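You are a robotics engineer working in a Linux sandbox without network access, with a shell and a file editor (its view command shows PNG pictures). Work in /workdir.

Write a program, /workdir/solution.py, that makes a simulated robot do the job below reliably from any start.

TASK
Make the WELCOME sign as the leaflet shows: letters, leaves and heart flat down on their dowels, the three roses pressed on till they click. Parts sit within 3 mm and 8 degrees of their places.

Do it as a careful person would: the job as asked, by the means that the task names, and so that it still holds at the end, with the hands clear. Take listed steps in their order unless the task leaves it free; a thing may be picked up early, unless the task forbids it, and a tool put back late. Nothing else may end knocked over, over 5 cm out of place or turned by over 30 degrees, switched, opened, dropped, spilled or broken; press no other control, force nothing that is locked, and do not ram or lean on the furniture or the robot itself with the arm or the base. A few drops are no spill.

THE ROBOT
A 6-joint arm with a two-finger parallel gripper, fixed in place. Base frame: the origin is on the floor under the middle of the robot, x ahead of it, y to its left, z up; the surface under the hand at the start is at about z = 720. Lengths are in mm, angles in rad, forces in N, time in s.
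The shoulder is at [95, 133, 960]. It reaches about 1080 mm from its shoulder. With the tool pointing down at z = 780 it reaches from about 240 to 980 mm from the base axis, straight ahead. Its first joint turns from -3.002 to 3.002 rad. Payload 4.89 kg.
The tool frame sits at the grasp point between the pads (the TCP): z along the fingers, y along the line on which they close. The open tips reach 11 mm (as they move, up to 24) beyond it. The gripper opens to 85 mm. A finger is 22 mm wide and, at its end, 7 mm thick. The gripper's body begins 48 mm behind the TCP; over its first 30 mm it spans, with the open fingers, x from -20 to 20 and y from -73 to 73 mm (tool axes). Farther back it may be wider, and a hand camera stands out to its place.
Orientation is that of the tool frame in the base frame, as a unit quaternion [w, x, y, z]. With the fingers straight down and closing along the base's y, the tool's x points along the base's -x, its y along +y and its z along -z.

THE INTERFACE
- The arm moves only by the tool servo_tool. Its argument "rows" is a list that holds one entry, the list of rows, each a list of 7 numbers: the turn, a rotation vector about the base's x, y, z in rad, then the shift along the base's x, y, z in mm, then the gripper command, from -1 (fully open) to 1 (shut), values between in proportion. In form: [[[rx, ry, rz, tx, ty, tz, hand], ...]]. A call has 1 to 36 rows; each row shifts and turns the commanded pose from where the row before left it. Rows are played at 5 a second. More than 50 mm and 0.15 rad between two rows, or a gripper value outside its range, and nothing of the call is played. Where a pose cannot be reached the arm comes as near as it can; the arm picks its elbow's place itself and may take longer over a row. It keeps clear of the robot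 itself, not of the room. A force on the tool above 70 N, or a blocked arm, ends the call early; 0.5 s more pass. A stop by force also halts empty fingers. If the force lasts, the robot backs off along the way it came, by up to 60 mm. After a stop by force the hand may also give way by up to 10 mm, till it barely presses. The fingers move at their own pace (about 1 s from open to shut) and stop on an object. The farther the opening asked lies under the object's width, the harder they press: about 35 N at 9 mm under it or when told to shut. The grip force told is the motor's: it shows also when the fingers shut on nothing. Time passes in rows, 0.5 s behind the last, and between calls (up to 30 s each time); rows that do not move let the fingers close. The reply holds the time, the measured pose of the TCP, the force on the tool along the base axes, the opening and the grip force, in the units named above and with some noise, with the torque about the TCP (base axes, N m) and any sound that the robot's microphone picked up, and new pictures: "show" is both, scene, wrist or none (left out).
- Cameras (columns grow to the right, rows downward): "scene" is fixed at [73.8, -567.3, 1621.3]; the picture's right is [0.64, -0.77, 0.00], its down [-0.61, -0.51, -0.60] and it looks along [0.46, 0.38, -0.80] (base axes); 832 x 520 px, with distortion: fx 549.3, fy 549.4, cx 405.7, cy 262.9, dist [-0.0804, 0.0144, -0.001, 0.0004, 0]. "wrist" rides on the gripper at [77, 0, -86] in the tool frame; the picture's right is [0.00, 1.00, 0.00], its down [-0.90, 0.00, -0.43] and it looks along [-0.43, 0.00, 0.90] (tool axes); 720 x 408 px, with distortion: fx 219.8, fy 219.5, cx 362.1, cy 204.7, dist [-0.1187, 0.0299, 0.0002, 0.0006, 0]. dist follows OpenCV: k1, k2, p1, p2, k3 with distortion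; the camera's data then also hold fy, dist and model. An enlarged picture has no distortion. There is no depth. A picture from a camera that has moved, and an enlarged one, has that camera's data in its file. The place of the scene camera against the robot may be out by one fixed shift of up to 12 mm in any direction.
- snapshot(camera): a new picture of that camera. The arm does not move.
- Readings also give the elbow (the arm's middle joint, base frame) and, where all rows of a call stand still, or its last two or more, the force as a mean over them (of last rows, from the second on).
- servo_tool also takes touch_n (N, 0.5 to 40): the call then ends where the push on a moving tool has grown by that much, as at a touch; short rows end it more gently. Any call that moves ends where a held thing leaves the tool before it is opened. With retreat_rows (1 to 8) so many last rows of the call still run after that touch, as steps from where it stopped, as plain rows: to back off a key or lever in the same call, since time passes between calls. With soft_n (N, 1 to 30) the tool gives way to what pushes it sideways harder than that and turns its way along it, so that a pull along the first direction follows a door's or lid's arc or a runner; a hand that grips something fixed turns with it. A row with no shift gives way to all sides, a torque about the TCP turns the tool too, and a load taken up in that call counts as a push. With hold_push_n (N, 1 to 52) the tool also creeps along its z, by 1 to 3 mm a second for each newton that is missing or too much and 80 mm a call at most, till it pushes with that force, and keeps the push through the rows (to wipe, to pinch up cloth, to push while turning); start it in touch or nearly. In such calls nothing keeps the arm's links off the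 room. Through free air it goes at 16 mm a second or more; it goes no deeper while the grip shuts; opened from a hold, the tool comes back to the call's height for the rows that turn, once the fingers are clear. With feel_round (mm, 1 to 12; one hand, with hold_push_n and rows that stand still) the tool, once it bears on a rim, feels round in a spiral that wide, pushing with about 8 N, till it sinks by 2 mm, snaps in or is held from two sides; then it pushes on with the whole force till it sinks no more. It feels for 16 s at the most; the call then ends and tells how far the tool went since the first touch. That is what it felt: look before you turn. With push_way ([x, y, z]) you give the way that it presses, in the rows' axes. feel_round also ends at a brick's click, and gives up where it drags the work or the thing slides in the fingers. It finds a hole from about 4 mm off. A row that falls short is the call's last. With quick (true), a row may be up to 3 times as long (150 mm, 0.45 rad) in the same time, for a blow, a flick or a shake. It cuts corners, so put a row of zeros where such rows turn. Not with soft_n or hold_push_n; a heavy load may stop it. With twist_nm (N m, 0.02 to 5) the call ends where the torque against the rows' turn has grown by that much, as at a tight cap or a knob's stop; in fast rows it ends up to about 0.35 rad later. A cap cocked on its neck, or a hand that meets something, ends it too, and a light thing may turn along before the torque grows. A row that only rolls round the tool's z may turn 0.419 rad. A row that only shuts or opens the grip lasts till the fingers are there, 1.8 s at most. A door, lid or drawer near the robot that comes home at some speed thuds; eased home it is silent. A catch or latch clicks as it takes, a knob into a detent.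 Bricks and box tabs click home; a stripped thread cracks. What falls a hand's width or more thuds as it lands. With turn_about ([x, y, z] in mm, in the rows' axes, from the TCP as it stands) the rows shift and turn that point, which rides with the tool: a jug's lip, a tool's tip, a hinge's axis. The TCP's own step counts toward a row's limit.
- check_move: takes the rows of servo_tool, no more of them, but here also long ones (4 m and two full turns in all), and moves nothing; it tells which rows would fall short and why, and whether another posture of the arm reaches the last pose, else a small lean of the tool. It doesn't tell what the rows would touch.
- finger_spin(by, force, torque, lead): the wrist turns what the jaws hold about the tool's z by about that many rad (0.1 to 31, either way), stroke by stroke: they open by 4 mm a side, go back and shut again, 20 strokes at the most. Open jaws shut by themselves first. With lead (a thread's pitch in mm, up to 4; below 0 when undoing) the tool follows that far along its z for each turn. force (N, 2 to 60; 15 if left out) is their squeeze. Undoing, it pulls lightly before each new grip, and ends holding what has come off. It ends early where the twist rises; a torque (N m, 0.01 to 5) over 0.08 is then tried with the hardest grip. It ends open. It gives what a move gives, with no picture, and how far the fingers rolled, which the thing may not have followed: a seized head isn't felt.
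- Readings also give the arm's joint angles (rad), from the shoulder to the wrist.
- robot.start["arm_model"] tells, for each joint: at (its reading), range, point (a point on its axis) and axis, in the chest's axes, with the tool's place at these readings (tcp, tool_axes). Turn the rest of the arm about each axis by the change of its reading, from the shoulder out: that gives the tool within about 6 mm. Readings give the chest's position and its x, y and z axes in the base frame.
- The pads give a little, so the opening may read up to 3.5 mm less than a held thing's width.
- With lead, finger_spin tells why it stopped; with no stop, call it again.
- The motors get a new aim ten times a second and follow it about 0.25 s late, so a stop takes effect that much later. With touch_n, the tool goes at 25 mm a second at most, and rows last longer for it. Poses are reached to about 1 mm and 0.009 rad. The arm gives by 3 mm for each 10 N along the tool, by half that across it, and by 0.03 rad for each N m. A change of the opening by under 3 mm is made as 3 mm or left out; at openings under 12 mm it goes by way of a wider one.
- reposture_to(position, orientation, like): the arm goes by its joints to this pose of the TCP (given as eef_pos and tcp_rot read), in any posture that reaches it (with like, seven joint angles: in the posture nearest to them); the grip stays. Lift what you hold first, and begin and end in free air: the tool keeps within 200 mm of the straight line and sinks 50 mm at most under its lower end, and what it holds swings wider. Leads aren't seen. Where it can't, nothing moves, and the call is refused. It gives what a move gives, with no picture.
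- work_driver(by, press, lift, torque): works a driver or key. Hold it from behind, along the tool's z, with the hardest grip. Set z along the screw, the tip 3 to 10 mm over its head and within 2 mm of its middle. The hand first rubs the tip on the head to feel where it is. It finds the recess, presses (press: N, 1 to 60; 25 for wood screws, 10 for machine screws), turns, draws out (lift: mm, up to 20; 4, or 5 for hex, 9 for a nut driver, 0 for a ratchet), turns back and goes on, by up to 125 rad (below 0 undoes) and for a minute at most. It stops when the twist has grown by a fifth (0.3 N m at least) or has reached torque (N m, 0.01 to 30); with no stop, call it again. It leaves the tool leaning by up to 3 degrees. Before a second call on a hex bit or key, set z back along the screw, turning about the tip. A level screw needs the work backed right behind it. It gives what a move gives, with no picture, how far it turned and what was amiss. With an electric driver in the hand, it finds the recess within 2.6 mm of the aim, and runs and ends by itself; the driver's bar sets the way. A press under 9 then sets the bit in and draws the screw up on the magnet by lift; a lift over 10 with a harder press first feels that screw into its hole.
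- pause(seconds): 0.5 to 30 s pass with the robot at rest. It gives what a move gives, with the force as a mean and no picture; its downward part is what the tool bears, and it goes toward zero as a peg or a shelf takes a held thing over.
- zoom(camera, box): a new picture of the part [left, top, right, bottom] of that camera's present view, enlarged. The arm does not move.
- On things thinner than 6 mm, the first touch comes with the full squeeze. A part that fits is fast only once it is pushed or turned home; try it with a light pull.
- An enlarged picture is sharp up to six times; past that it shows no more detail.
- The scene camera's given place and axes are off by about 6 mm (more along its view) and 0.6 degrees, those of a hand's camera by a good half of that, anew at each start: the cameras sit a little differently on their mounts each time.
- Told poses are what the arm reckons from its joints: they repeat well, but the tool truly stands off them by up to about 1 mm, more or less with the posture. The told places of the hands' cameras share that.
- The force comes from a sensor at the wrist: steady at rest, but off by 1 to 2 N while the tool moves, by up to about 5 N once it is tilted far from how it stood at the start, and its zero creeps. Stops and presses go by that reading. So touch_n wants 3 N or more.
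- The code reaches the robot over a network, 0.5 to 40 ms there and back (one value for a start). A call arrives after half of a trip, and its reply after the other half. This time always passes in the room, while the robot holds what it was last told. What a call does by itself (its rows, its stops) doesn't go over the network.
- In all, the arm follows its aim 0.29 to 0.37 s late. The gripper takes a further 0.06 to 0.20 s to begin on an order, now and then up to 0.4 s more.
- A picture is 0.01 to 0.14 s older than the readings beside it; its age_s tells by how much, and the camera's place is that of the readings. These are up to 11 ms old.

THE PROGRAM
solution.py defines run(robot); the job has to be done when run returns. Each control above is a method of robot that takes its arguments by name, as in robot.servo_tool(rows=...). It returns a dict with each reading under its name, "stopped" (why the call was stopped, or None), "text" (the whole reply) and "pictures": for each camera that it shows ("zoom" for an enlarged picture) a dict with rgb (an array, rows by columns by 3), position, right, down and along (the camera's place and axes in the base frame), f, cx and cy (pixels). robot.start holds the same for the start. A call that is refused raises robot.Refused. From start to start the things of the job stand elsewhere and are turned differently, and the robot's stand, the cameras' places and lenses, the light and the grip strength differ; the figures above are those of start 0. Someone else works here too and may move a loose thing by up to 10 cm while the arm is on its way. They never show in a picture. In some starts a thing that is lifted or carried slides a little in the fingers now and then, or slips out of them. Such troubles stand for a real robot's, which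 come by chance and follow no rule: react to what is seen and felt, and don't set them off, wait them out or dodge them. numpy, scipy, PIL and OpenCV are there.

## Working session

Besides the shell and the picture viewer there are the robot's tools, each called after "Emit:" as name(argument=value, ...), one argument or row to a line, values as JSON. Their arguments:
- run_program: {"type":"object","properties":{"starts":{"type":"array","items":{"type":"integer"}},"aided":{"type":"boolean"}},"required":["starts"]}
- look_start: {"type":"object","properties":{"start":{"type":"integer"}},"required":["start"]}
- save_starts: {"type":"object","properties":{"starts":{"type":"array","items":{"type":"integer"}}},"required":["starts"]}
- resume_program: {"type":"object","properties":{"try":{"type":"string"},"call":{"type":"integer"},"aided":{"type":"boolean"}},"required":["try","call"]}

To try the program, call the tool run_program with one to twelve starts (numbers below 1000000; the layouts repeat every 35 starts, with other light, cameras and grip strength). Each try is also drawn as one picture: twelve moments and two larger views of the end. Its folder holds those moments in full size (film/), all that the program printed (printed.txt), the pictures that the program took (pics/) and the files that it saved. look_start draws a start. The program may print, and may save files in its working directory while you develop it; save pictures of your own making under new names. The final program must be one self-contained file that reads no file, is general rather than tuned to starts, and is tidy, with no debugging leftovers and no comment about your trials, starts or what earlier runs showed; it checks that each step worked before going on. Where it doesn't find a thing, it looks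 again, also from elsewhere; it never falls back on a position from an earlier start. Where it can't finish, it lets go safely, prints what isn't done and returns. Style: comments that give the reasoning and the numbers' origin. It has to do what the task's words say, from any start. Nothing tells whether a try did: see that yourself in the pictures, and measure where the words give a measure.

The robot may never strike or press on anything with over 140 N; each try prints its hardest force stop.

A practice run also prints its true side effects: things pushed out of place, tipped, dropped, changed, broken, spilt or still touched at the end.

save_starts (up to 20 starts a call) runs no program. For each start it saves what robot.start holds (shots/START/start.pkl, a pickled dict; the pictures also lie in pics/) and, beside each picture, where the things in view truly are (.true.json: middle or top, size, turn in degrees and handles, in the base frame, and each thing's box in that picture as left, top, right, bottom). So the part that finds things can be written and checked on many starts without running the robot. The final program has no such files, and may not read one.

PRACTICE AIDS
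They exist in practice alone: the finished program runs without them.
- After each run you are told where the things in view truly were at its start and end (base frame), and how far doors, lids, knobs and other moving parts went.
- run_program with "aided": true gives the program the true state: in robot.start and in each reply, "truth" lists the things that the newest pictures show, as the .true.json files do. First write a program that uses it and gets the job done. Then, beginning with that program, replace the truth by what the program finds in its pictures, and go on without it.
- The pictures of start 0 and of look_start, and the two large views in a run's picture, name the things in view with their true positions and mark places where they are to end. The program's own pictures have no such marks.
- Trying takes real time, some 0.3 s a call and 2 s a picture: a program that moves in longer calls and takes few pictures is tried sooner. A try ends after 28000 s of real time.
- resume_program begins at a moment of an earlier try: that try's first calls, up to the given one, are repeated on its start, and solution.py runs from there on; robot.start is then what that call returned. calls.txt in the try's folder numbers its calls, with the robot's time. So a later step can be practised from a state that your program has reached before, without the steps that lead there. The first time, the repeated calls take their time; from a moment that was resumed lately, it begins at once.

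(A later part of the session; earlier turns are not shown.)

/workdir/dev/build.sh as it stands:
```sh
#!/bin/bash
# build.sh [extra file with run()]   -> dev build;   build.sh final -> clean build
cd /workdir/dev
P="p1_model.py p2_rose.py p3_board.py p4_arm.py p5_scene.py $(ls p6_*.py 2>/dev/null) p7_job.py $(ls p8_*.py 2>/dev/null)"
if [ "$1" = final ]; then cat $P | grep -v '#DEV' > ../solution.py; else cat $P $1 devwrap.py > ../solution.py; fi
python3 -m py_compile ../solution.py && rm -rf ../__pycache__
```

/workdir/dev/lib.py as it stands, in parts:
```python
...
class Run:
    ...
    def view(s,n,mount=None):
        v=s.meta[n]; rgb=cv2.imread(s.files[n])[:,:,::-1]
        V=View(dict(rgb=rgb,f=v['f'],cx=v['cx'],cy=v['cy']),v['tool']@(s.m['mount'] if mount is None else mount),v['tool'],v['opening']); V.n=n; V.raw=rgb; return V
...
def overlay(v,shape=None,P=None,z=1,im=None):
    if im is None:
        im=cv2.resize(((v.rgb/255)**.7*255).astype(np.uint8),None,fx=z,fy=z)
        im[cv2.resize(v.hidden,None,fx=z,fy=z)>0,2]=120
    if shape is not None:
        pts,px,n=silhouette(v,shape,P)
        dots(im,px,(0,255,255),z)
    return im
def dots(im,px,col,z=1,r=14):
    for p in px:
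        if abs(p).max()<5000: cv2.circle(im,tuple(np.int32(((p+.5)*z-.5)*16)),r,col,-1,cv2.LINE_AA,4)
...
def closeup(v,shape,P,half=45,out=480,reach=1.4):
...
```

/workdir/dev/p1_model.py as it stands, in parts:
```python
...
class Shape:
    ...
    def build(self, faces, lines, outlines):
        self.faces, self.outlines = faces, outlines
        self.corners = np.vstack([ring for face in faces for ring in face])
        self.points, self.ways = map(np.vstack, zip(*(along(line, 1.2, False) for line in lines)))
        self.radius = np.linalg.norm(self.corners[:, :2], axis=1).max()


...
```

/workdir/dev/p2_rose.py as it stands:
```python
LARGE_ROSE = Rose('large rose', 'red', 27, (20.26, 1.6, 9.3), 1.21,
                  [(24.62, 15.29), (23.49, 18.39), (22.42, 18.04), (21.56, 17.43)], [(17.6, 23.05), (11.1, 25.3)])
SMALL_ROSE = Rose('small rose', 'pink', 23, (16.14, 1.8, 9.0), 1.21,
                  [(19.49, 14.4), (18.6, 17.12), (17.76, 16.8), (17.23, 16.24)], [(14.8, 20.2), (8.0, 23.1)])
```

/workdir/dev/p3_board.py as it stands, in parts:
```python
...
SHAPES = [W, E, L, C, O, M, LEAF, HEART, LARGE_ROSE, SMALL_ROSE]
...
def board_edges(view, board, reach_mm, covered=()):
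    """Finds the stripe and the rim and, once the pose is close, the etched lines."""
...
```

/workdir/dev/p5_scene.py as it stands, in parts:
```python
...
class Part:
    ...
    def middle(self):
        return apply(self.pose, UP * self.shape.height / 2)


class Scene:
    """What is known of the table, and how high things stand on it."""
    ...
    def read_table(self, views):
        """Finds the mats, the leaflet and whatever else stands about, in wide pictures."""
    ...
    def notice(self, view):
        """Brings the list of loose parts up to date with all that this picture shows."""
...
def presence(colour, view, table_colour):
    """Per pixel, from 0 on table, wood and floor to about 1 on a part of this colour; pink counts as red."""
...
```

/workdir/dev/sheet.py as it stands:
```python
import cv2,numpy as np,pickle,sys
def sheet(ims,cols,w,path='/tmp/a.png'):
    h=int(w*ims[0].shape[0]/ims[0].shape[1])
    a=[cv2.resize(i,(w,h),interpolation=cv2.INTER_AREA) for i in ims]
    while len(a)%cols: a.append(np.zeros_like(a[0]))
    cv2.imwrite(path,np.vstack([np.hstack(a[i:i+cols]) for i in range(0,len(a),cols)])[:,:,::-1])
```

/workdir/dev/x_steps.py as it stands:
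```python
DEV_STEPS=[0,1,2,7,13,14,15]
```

View /workdir/runs/007_start0/film.png

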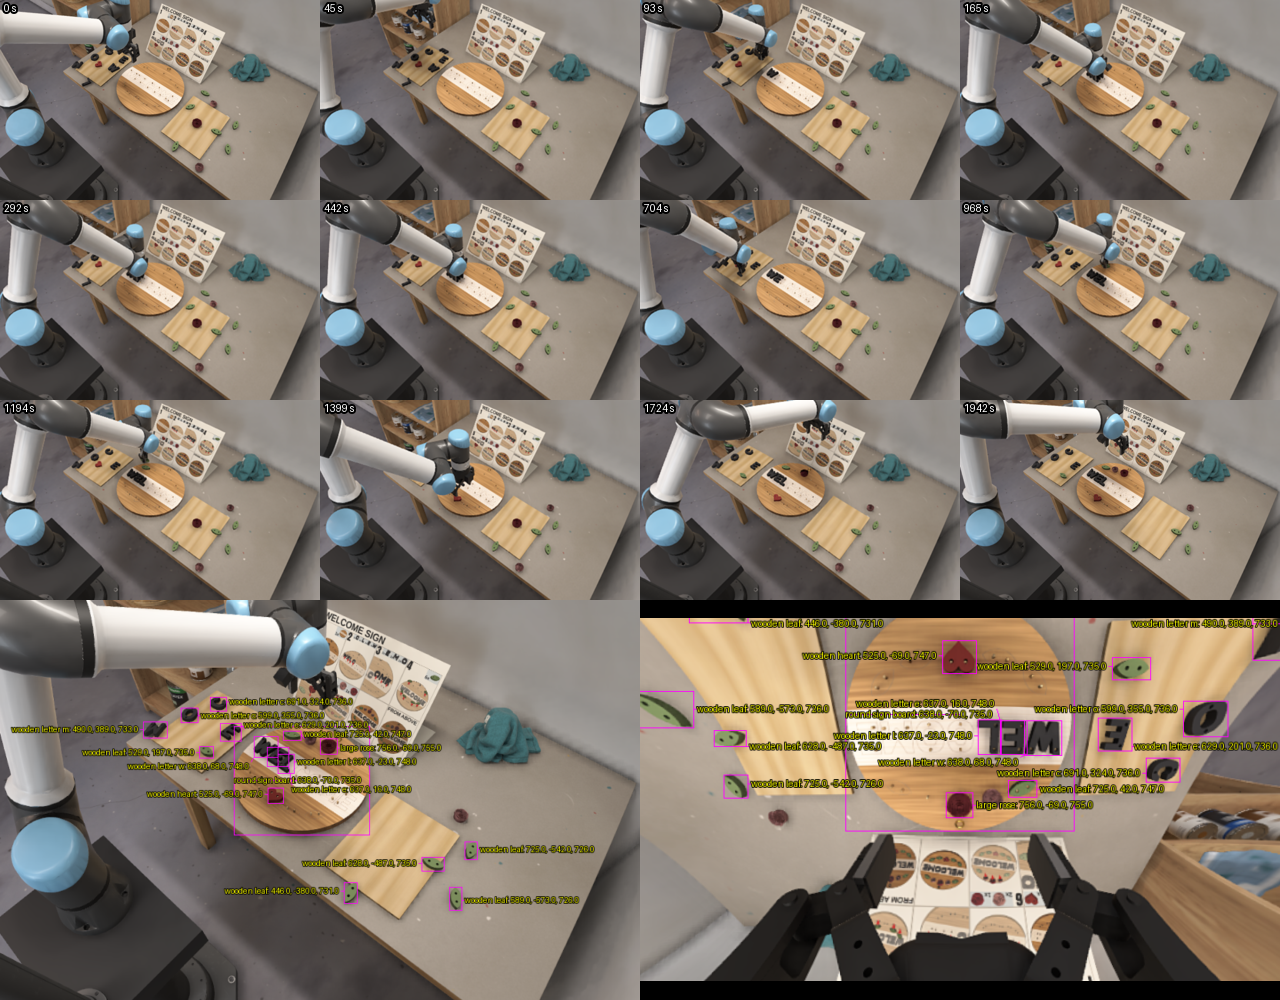

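```bash
cd /workdir/runs/007_start0; grep -v "not there any\|keeps out of sight" printed.txt | sed 's/stopped in row/row/; s/; the commanded pose.*//; s/the force on the tool changed by as much as was asked/touch/; s/"clock.*first touch/ went/' | grep -v "row [0-9]*: touch" | cut -c1-200 > /tmp/l.txt; for k in "^letter L" "^leaf " "^heart " "^large rose " "^small rose "; do grep -m1 -A6 "$k" /tmp/l.txt; echo; done; grep -c . /tmp/l.txt; grep "heard\|70 N" printed.txt | cut -c1-200; grep -n "felt" printed.txt | tail -2 | cut -c1-900; python3 - <<'E'
import re
L=[l.split() for l in open('calls.txt')]
print([(l[0],l[1]) for l in L[33:72]])
E
```

```text
letter L   n244 at [435. 243. 720.] tilt 0 plan 1.8 hold 0.3 lean 0 w 12 share 0.89/0.89 shift 0.3 grip -0.1 f 32 [ 0.37 -0.4  -0.5 ]
     held n250 share 0.93 d [-0.4  0.5 -0.8] [0.3 2.  0.3] | board sup 522 d [-1.  -1.9 -0.1] [0.1 0.  0.2]
     touch True h 9.7 [ 0.37 -0.43] [ 0.9  0.2 -0.7] [-0.05, 0.13, 0.02]
   [call 254 stopped: row 10: it sank and bears again, or is held from two sides
     felt h 5.7 [-0.23  1.27] [ 1.17 -0.76  7.38]  went: [-0.6, 1.7, -4.0]\nch"
     held n257 share 0.93 d [ 0.1  0.1 -0. ] [ 0.2 -0.3 -0. ] | board sup 260 d [-1.3 -2.3  0.1] [-0.1  0.1  0.3]
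     touch True h 5.2 [0.22 0.62] [ 0.8 -0.2 -0.4] [0.1, 0.09, 0.01]

leaf       n380 at [ 668. -310.  729.] tilt 0 plan 0.0 hold 0.0 lean 0 w 25 share 0.93/1.00 shift 0.4 grip -0.2 f 30 [ 0.36 -0.3   0.11]
     held n386 share 0.93 d [-0.9  0.3 -0.3] [-0.   0.5  0.1] | board sup 232 d [ 0.3 -7.1  0.3] [ 0.  -0.1  0.6]
     set aside [529. 196. 756.] 5.761864137661582
leaf       n396 at [529. 196. 729.] tilt 0 plan 0.0 hold 0.0 lean 0 w 25 share 0.99/0.99 shift 0.6 grip -0.2 f 29 [ 0.85  0.21 -0.23]
     held n402 share 0.91 d [ 0.6 -0.3 -1.3] [ 0.2 -1.1  0.1] | board sup 0 d [0. 0. 0.] [ 0.  0. -0.]
     touch True h 8.5 [-0.02 -0.17] [ 0.5 -0.1  0.1] [0.01, 0.09, 0.03]
     felt h 6.8 [-0.92  1.73] [ 0.57 -0.21  7.15]  went: [-0.9, 2.0, -1.4]\nchest "

heart      n528 at [575. 283. 729.] tilt 0 plan 0.0 hold 0.0 lean 0 w 40 share 0.96/0.95 shift 0.1 grip -0.3 f 30 [ 0.15 -0.25  0.02]
     held n534 share 0.90 d [-0.4 -0.6  0.7] [ 0.1  0.  -0.3] | board sup 298 d [ 4.6 -3.2  0.4] [-0.1  0.2 -0.1]
     touch True h 0.6 [-0.54  0.32] [ 1.1 -1.2 -0.1] [0.13, 0.17, 0.03]
     sits n541 share 0.37 [ 2.8 -2.3  1.3] [-1.  -0.3 -0.1]
large rose n640 at [ 605. -390.  729.] tilt 0 plan 0.0 hold 0.0 lean 0 w 48 share 1.00/1.00 shift 0.2 grip -1.0 f 28 [ 1.2  -0.42 -0.72]
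     held n646 share 0.96 d [-0.3  1.3  0.8] [ 1.6 -0.4  0.3] | board sup 84 d [ 3.6 -3.1  0.4] [ 0.  -0.1  0.1]
     touch True h 2.1 [ 0.79 -0.36] [ 0.2 -0.2  0.6] [0.05, 0.1, 0.01]

large rose n640 at [ 605. -390.  729.] tilt 0 plan 0.0 hold 0.0 lean 0 w 48 share 1.00/1.00 shift 0.2 grip -1.0 f 28 [ 1.2  -0.42 -0.72]
     held n646 share 0.96 d [-0.3  1.3  0.8] [ 1.6 -0.4  0.3] | board sup 84 d [ 3.6 -3.1  0.4] [ 0.  -0.1  0.1]
     touch True h 2.1 [ 0.79 -0.36] [ 0.2 -0.2  0.6] [0.05, 0.1, 0.01]
   [call 650 stopped: row 10: it sank and bears again, or is held from two sides
     felt h -1.2 [0.19 0.14] [-1.67  0.35 13.08]  went: [-0.5, 0.3, -2.7]\nch"
     sits n655 share 0.97 [ 3.3 -2.6  0.4] [ 0.2 -0.1  1.6]
small rose n754 at [ 433. -518.  720.] tilt 0 plan 0.0 hold 0.0 lean 0 w 38 share 0.96/1.00 shift 0.3 grip -0.4 f 34 [ 1.12 -0.41 -1.05]

small rose n754 at [ 433. -518.  720.] tilt 0 plan 0.0 hold 0.0 lean 0 w 38 share 0.96/1.00 shift 0.3 grip -0.4 f 34 [ 1.12 -0.41 -1.05]
     held n760 share 0.99 d [-0.5  0.2 -0. ] [ 1.5  0.4 -0.7] | board sup 88 d [ 4.  -3.9  0.2] [ 0.  -0.  -0.6]
     touch True h 1.6 [0.17 0.  ] [ 1.1 -0.6  0.1] [0.14, 0.13, 0.02]
   [call 764 stopped: row 10: it sank and bears again, or is held from two sides
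     felt h -2.2 [ 0.37 -0.1 ] [-1.08 -0.08 14.11]  went: [-0.3, -0.1, -2.9]\nc"
     sits n769 share 0.27 [ 2.  -1.3  1.8] [ 0.3  0.5 17.3]
not done ['letter E', 'letter L', 'letter C', 'letter O', 'letter M', 'letter E', 'leaf', 'leaf', 'leaf', 'leaf', 'leaf', 'leaf', 'heart', 'large rose', 'small rose', 'small rose']

149
   [call 190 stopped: stopped in row 10: the force on the tool passed its limit at 70 N (the readings are from after the stop); the commanded pose is now the measured one]
   [call 443 stopped: stopped in row 10: the force on the tool passed its limit at 70 N (the readings are from after the stop); the commanded pose is now the measured one]
227:     felt h -1.2 [0.19 0.14] [-1.67  0.35 13.08] "clock: 1568.6\neef_pos: [754.9, -69.5, 763.0]\ntcp_rot: [0.0, 1.0, -0.009, -0.006]\nwrist_force: [-2.7, -0.4, 3.4]\nmean force: [-1.67, 0.35, 13.08]\nmoment: [-0.06, 0.03, 0.09]\ngripper_width: 46.8\ngrasp_force: 26.5\njoint angles: [-0.291, 0.768, 0.0, 1.527, 2.283, 1.574, 2.869]\nelbow: [344.9, -78.0, 1266.1]\njoints allow a turn about the tool's z of: [0.175, -5.934]\nthe tool went since the first touch: [-0.5, 0.3, -2.7]\nch"
259:     felt h -2.2 [ 0.37 -0.1 ] [-1.08 -0.08 14.11] "clock: 1774.1\neef_pos: [743.7, -11.4, 764.2]\ntcp_rot: [0.007, 0.714, 0.7, -0.007]\nwrist_force: [1.3, -0.4, 1.6]\nmean force: [-1.08, -0.08, 14.11]\nmoment: [0.04, 0.26, 0.02]\ngripper_width: 37.6\ngrasp_force: 34.1\njoint angles: [-0.206, 0.737, 0.0, 1.592, 2.332, 1.592, 1.386]\nelbow: [341.1, -52.0, 1275.0]\njoints allow a turn about the tool's z of: [1.571, -4.363]\nthe tool went since the first touch: [-0.3, -0.1, -2.9]\nc"
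[('34', '50.6'), ('35', '50.6'), ('36', '56.0'), ('37', '56.0'), ('38', '58.5'), ('39', '58.5'), ('40', '60.3'), ('41', '63.6'), ('42', '65.2'), ('43', '67.0'), ('44', '68.9'), ('45', '69.0'), ('46', '69.0'), ('47', '71.5'), ('48', '74.7'), ('49', '76.2'), ('50', '78.2'), ('51', '80.0'), ('52', '80.0'), ('53', '82.1'), ('54', '82.1'), ('55', '84.8'), ('56', '84.9'), ('57', '86.5'), ('58', '89.8'), ('59', '91.4'), ('60', '93.2'), ('61', '95.5'), ('62', '95.5'), ('63', '95.6'), ('64', '98.1'), ('65', '100.3'), ('66', '118.1'), ('67', '119.5'), ('68', '121.4'), ('69', '123.2'), ('70', '124.9'), ('71', '124.9'), ('72', '128.7')]
```

```bash
cd /workdir/dev; cat > t11.py <<'E'
from lib import *
r=Run(sys.argv[1]); S={s.name:s for s in SHAPES}
ims=[];seen=set()
for nt in r.m['notes']:
    if nt[0]=='held' and nt[2] not in seen:
        seen.add(nt[2]); v=r.view(nt[1]); ims.append(closeup(v,S[nt[2]],v.tool@nt[3],38,480,.6))
b=[nt for nt in r.m['notes'] if nt[0]=='board'][0]; v=r.view(b[1]); im=overlay(v)
for e in board_edges(v,b[3],.8): dots(im,e.pixels,(255,0,0))
ims.append(cv2.copyMakeBorder(im,150,159,0,0,0))
sheet(ims,4,480)
E
python3 t11.py 007_start0
```

```text
(no output)
```

View /tmp/a.png

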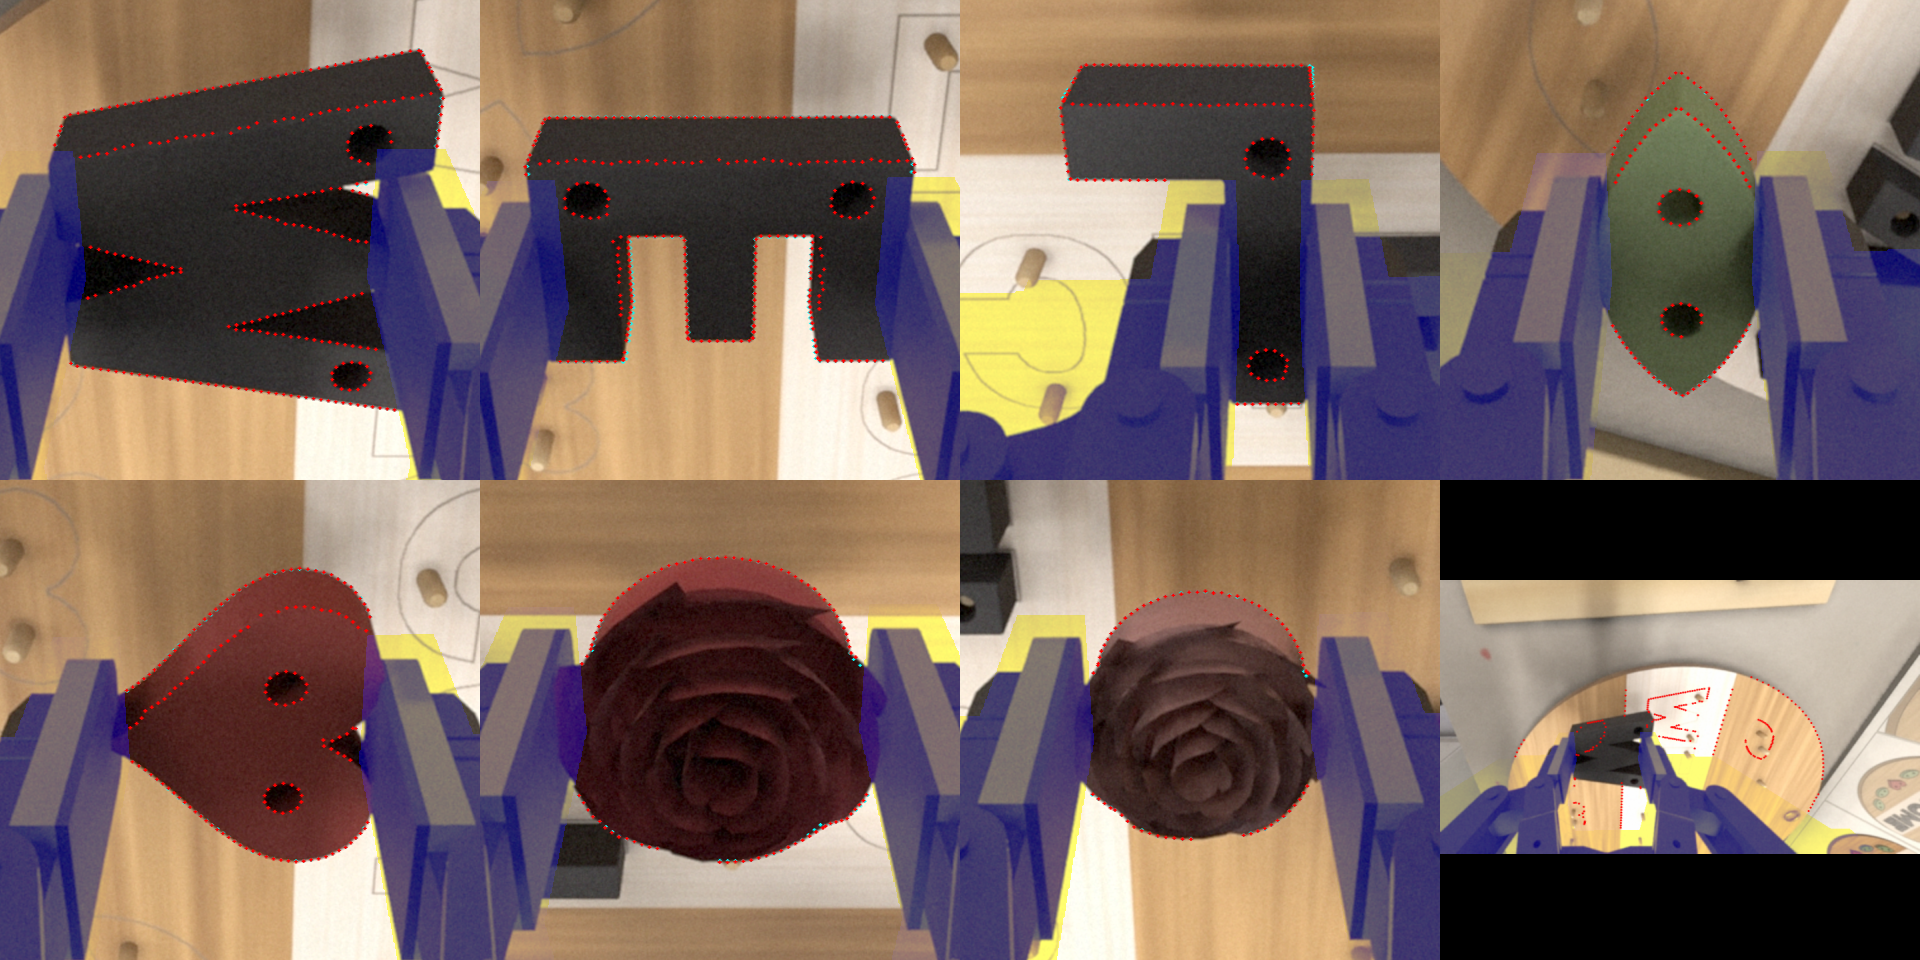

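```bash
cd /workdir/dev
cat > t12.py <<'E'
from lib import *
r=Run('007_start0')
wide=[r.view(n) for n,v in r.meta.items() if v['f']<260 and v['tag']!='spot_board'][:9]
sc=Scene(r.m['board']); sc.read_table(wide); sc.done={0}
ims=[]
for n in (743,773):
    v=r.view(n); sc.loose=[]; sc.notice(v); print([(p.shape.name,p.middle.round(),round(p.share,2)) for p in sc.loose])
    im=overlay(v)
    for p in sc.loose: overlay(v,p.shape,p.pose,im=im)
    ims+=[im,np.uint8(255*np.stack([presence(c,v,sc.table_colour) for c in('red','green','black')],-1))]
sheet(ims,4,480)
E
python3 t12.py
```

```text
[]
[('letter L', array([637., -22., 748.]), np.float64(0.87))]
```

View /tmp/a.png

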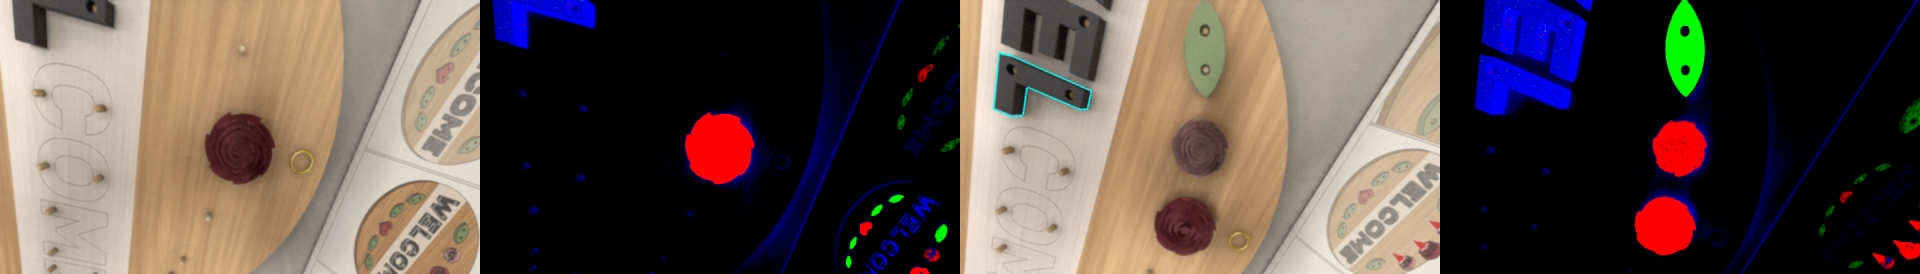

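```bash
cd /workdir; ls; ls dev; wc -l dev/p*.py; cat dev/build.sh
```

```text
dev
pics
runs
shots
solution.py
start0
B0.pkl
base.py
build.sh
cal0.pkl
devwrap.py
geo.py
large_hull.pkl
lib.py
mosaic.png
p1_model.py
p2_rose.py
p3_board.py
p4_arm.py
p5_scene.py
p6_grip.py
p7_job.py
p8_work.py
sheet.py
small_hull.pkl
t1.py
t10.py
t11.py
t12.py
t2.py
t3.py
t4.py
t5.py
t6.py
t7.py
t8.py
t9.py
trace.py
trace2.py
trace3.py
traced.pkl
x_collect.py
x_steps.py
  241 dev/p1_model.py
    4 dev/p2_rose.py
  321 dev/p3_board.py
  125 dev/p4_arm.py
  318 dev/p5_scene.py
   36 dev/p6_grip.py
   97 dev/p7_job.py
  272 dev/p8_work.py
 1414 total
#!/bin/bash
# build.sh [extra file with run()]   -> dev build;   build.sh final -> clean build
cd /workdir/dev
P="p1_model.py p2_rose.py p3_board.py p4_arm.py p5_scene.py $(ls p6_*.py 2>/dev/null) p7_job.py $(ls p8_*.py 2>/dev/null)"
if [ "$1" = final ]; then cat $P | grep -v '#DEV' > ../solution.py; else cat $P $1 devwrap.py > ../solution.py; fi
python3 -m py_compile ../solution.py && rm -rf ../__pycache__
```

```bash
cd /workdir/dev; cat p1_model.py p2_rose.py
```

```text
"""Make the WELCOME sign: letters, leaves and heart onto their dowels, then the roses.

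The hand camera is first calibrated on the board.  Each part is then found by
fitting its measured shape to enlarged pictures, gripped, measured once more in
the fingers, lowered onto its dowels and pressed home, and checked by touch and
by sight.  Lengths are in mm, angles in rad, forces in N; poses are 4 x 4.
"""
import contextlib
import functools
import itertools

import cv2
import numpy as np
from scipy import ndimage
from scipy.interpolate import CubicSpline
from scipy.spatial import ConvexHull
from scipy.spatial.transform import Rotation

UP = np.array([0.0, 0.0, 1.0])


# ----------------------------------------------------------------- geometry

def turn(vector):
    return cv2.Rodrigues(np.array(vector, float))[0]


def turn_vector(rotation):
    return Rotation.from_matrix(rotation).as_rotvec()


def pose(position=(0, 0, 0), rotation=None):
    out = np.eye(4)
    out[:3, 3] = position
    if rotation is not None:
        out[:3, :3] = rotation
    return out


def flat_pose(x, y, z, yaw):
    return pose((x, y, z), turn(yaw * UP))


def nudge(six):
    """The pose for three shifts and a rotation vector."""
    return pose(six[:3], turn(six[3:6]))


def inverse(p):
    return pose(-p[:3, :3].T @ p[:3, 3], p[:3, :3].T)


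def apply(p, points):
    return np.asarray(points, float) @ p[:3, :3].T + p[:3, 3]


def moved(p, shift):
    return pose(p[:3, 3] + shift, p[:3, :3])


def yaw_of(p):
    return np.arctan2(p[1, 0] - p[0, 1], p[0, 0] + p[1, 1])


def tilt_of(p):
    return np.arccos(np.clip(p[2, 2], -1, 1))


def apart(a, b):
    """The level distance between two poses."""
    return np.linalg.norm(a[:2, 3] - b[:2, 3])


def unit(v):
    return v / np.maximum(np.linalg.norm(v, axis=-1, keepdims=True), 1e-9)


def at_height(xy, z):
    xy = np.asarray(xy, float)
    return np.concatenate([xy, np.full(xy.shape[:-1] + (1,), float(z))], -1)


def circle(radius, count):
    angle = np.arange(count) * 2 * np.pi / count
    return radius * np.c_[np.cos(angle), np.sin(angle)]


def grid(*axes):
    return np.stack(np.meshgrid(*axes, indexing='ij'), -1).reshape(-1, len(axes))


def along(line, spacing, closed=True):
    """Evenly spread points on a polyline, and its direction at each."""
    line = np.asarray(line, float)
    if closed:
        line = np.vstack([line, line[:1]])
    steps = np.diff(line, axis=0)
    lengths = np.linalg.norm(steps, axis=1)
    ends = np.cumsum(lengths)
    count = max(1, int(ends[-1] / spacing))
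    s = (np.arange(count) + 0.5) * ends[-1] / count
    k = np.searchsorted(ends, s)
    return line[k + 1] - steps[k] * ((ends[k] - s) / lengths[k])[:, None], unit(steps[k])


def spline(points, count):
    points = np.array(points, float)
    s = np.r_[0, np.cumsum(np.linalg.norm(np.diff(points, axis=0), axis=1))]
    return CubicSpline(s, points)(np.linspace(0, s[-1], count))


def mirrored(half, axis):
    """A closed outline from one half and its image in coordinate `axis`."""
    half = np.array(half, float)
    other = half[abs(half[:, axis]) > 1e-6][::-1].copy()
    other[:, axis] *= -1
    return np.vstack([half, other])


def oval(radii):
    """An outline with two mirror lines, from its radii at 0, 15, ... 90 degrees."""
    quarter = CubicSpline(np.radians(np.arange(0, 91, 15)), radii, bc_type='clamped')
    ring = circle(1, 48)
    return ring * quarter(np.arctan2(abs(ring[:, 1]), abs(ring[:, 0])))[:, None]


# ------------------------------------------------------------------ the kit
# All sizes are measured in calibrated close pictures of the parts and of the
# outlines etched on the board.  A part's frame lies in the middle of its
# underside, x to the reader's right, y towards the top of the sign, z up.

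BEVEL = (0.6, 0.3)          # the walls begin and end this far from the two faces


class Shape:
    """A kind of part: faces to draw it with, and edges to find in a picture."""

    def __init__(self, name, colour, height, grips, turns):
        self.name, self.colour, self.height = name, colour, height
        self.grips = grips      # (x, y, direction of closing, width), the best first
        self.turns = turns      # the turns about z that leave it the same

    def build(self, faces, lines, outlines):
        self.faces, self.outlines = faces, outlines
        self.corners = np.vstack([ring for face in faces for ring in face])
        self.points, self.ways = map(np.vstack, zip(*(along(line, 1.2, False) for line in lines)))
        self.radius = np.linalg.norm(self.corners[:, :2], axis=1).max()


def walls(outline, foot, top):
    """Faces and edges of an outline drawn up between two heights."""
    low, high = at_height(outline, foot), at_height(outline, top)
    pairs = zip(range(len(low)), np.roll(range(len(low)), -1))
    faces = [[np.array([low[i], low[j], high[j], high[i]])] for i, j in pairs]
    lines = [np.vstack([ring, ring[:1]]) for ring in (low, high)]
    before = unit(outline - np.roll(outline, 1, 0))
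    sharp = (before * np.roll(before, -1, 0)).sum(1) < 0.8
    lines += [np.array([a, b]) for a, b in zip(low[sharp], high[sharp])]
    return faces, lines


class Flat(Shape):
    """A wooden part with two holes."""

    def __init__(self, name, colour, height, outlines, holes, grips, turns=(0,)):
        super().__init__(name, colour, height, grips, turns)
        outlines = [np.array(outline, float) for outline in outlines]
        faces = [[at_height(outline, z) for outline in outlines] for z in (BEVEL[0], height - BEVEL[1])]
        lines = []
        for outline in outlines:
            more_faces, more_lines = walls(outline, BEVEL[0], height - BEVEL[1])
            faces += more_faces
            lines += more_lines
        self.holes = np.array(holes, float)
        self.build(faces, lines, outlines)


class Rose(Shape):
    """A round base with one socket, under seven like petals and a domed middle."""

    def __init__(self, name, colour, height, base, span, rim, dome):
        radius, low, rise = base
        grips = [(0, 0, a, 2 * rim[0][0] - 1) for a in np.arange(6) * np.pi / 6]
        super().__init__(name, colour, height, grips, np.arange(7) * 2 * np.pi / 7)
        foot = circle(radius, 36)
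        faces, lines = walls(foot, low, rise)
        faces += [[at_height(foot, z)] for z in (low, rise)]
        r, z = CubicSpline(np.linspace(0, 1, len(rim)), rim)(np.linspace(0, 1, 7)).T
        for start in self.turns:
            angle = start + span * np.linspace(0, 1, 7)
            way = np.c_[np.cos(angle), np.sin(angle)]
            edge, root = np.c_[way * r[:, None], z], at_height(way * (radius - 2), rise)
            faces += [[np.array([edge[i], edge[i + 1], root[i + 1], root[i]])] for i in range(6)]
            faces.append([np.vstack([edge, [0, 0, z.mean()]])])
            lines += [edge, np.array([edge[0], root[0]])]
        for r, z in dome:
            ring = at_height(circle(r, 18), z)
            faces += [[ring]] + [[np.array([a, b, b - 8 * UP, a - 8 * UP])] for a, b in zip(ring, np.roll(ring, -1, 0))]
        self.holes = np.zeros((1, 2))
        self.build(faces, lines, [foot])


ACROSS, UPRIGHT = 0.0, np.pi / 2
# Letters stand 5 mm apart on the sign, so there they are held top to bottom.
# The other grips serve to bring an awkwardly lying part to a better spot.
W = Flat('letter W', 'black', 14, [mirrored(
    [(0, -8.2), (5.6, -25.8), (18.25, -25.8), (28.6, 25.8), (16.3, 25.8), (10.7, -1.9), (3.3, 21.3)], 0)],
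    [(-20.7, 16.9), (20.7, 16.9)],
    [(0, -2.3, UPRIGHT, 47.2), (0, 8, ACROSS, 54.7)])
E = Flat('letter E', 'black', 14, [mirrored(
    [(13.6, 4.9), (-5.4, 4.9), (-5.4, 14.55), (17.7, 14.55), (17.7, 25.9), (-17.7, 25.9)], 1)],
    [(-11.4, -18), (-11.4, 18)],
    [(x, 0, UPRIGHT, 51.8) for x in (-3, -8, 4)] + [(0, y, ACROSS, 35.4) for y in (-10, 10)])
L = Flat('letter L', 'black', 14,
         [[(-16.7, 25.9), (-16.7, -25.9), (16.7, -25.9), (16.7, -14.5), (-4.6, -14.5), (-4.6, 25.9)]],
         [(-10.6, -18), (-10.6, 18)],
         [(-8, 0, UPRIGHT, 51.8), (-10.65, 5, ACROSS, 12.1), (0, -18, ACROSS, 33.4)])
C = Flat('letter C', 'black', 14, [mirrored(np.vstack([
    spline([(-8.75, 0), (-8.35, 4.8), (-7.75, 7.75), (-6.3, 11), (-3.6, 13.4), (0, 14.1), (3.6, 13.5),
            (6.5, 11.2), (8.15, 8.1)], 11),
    spline([(20.85, 8.15), (20, 11.6), (17.6, 17.6), (13, 22.4), (6.8, 25.3), (0, 25.85), (-6.7, 25.2),
            (-12.9, 22.3), (-17.3, 17.3), (-19.8, 11.4), (-20.6, 5.5), (-20.85, 0)], 22)]), 1)],
    [(0.1, -20), (0.1, 20)],
    [(0, 0, UPRIGHT, 51.7), (0, 0, ACROSS, 41.7)])
O = Flat('letter O', 'black', 14,
         [oval([23.05, 23.5, 24.8, 25.95, 26.45, 26.25, 25.8]), oval([10.8, 11.1, 11.9, 12.95, 13.8, 14.2, 14.1])],
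         [(0, -20), (0, 20)],
         [(0, 0, UPRIGHT, 51.6), (0, 0, ACROSS, 46.1)], (0, np.pi))
M = Flat('letter M', 'black', 14, [mirrored(
    [(1.9, -15.1), (12.85, 3.7), (12.85, -25.9), (25.1, -25.9), (25.1, 25.9), (13.5, 25.9), (0, 2.5)], 0)],
    [(-19.05, -16), (19.05, -16)],
    [(x, 0, UPRIGHT, 51.8) for x in (16, -16)] + [(0, y, ACROSS, 50.2) for y in (0, -12, 12)])
LEAF = Flat('leaf', 'green', 12, [mirrored(    # two arcs of radius 33.3
    [(x, np.sqrt(33.29 ** 2 - x * x) - 20.79 if abs(x) < 26 else 0) for x in np.linspace(26, -26, 21)], 1)],
    [(-10, 0), (10, 0)],
    [(x, 0, UPRIGHT, 25) for x in (0, -6, 6)] + [(0, 0, ACROSS, 52)], (0, np.pi))
HEART = Flat('heart', 'red', 12, [mirrored(spline(
    [(0, -20.3), (3.2, -15.8), (6.7, -12.3), (10.5, -9), (14.1, -5.6), (17.7, -2.1), (20.9, 1.7), (22.7, 6.3),
     (22.8, 11.2), (20.6, 15.7), (16.8, 18.8), (12, 20), (7.1, 19.2), (3, 16.4), (0, 11.7)], 24), 0)],
    [(-10, 6.4), (10, 6.4)],
    [(0, 0, UPRIGHT, 40), (0, 8.3, ACROSS, 46.2)])
LARGE_ROSE = Rose('large rose', 'red', 27, (20.26, 1.6, 9.3), 1.21,
                  [(24.62, 15.29), (23.49, 18.39), (22.42, 18.04), (21.56, 17.43)], [(17.6, 23.05), (11.1, 25.3)])
SMALL_ROSE = Rose('small rose', 'pink', 23, (16.14, 1.8, 9.0), 1.21,
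                  [(19.49, 14.4), (18.6, 17.12), (17.76, 16.8), (17.23, 16.24)], [(14.8, 20.2), (8.0, 23.1)])
```

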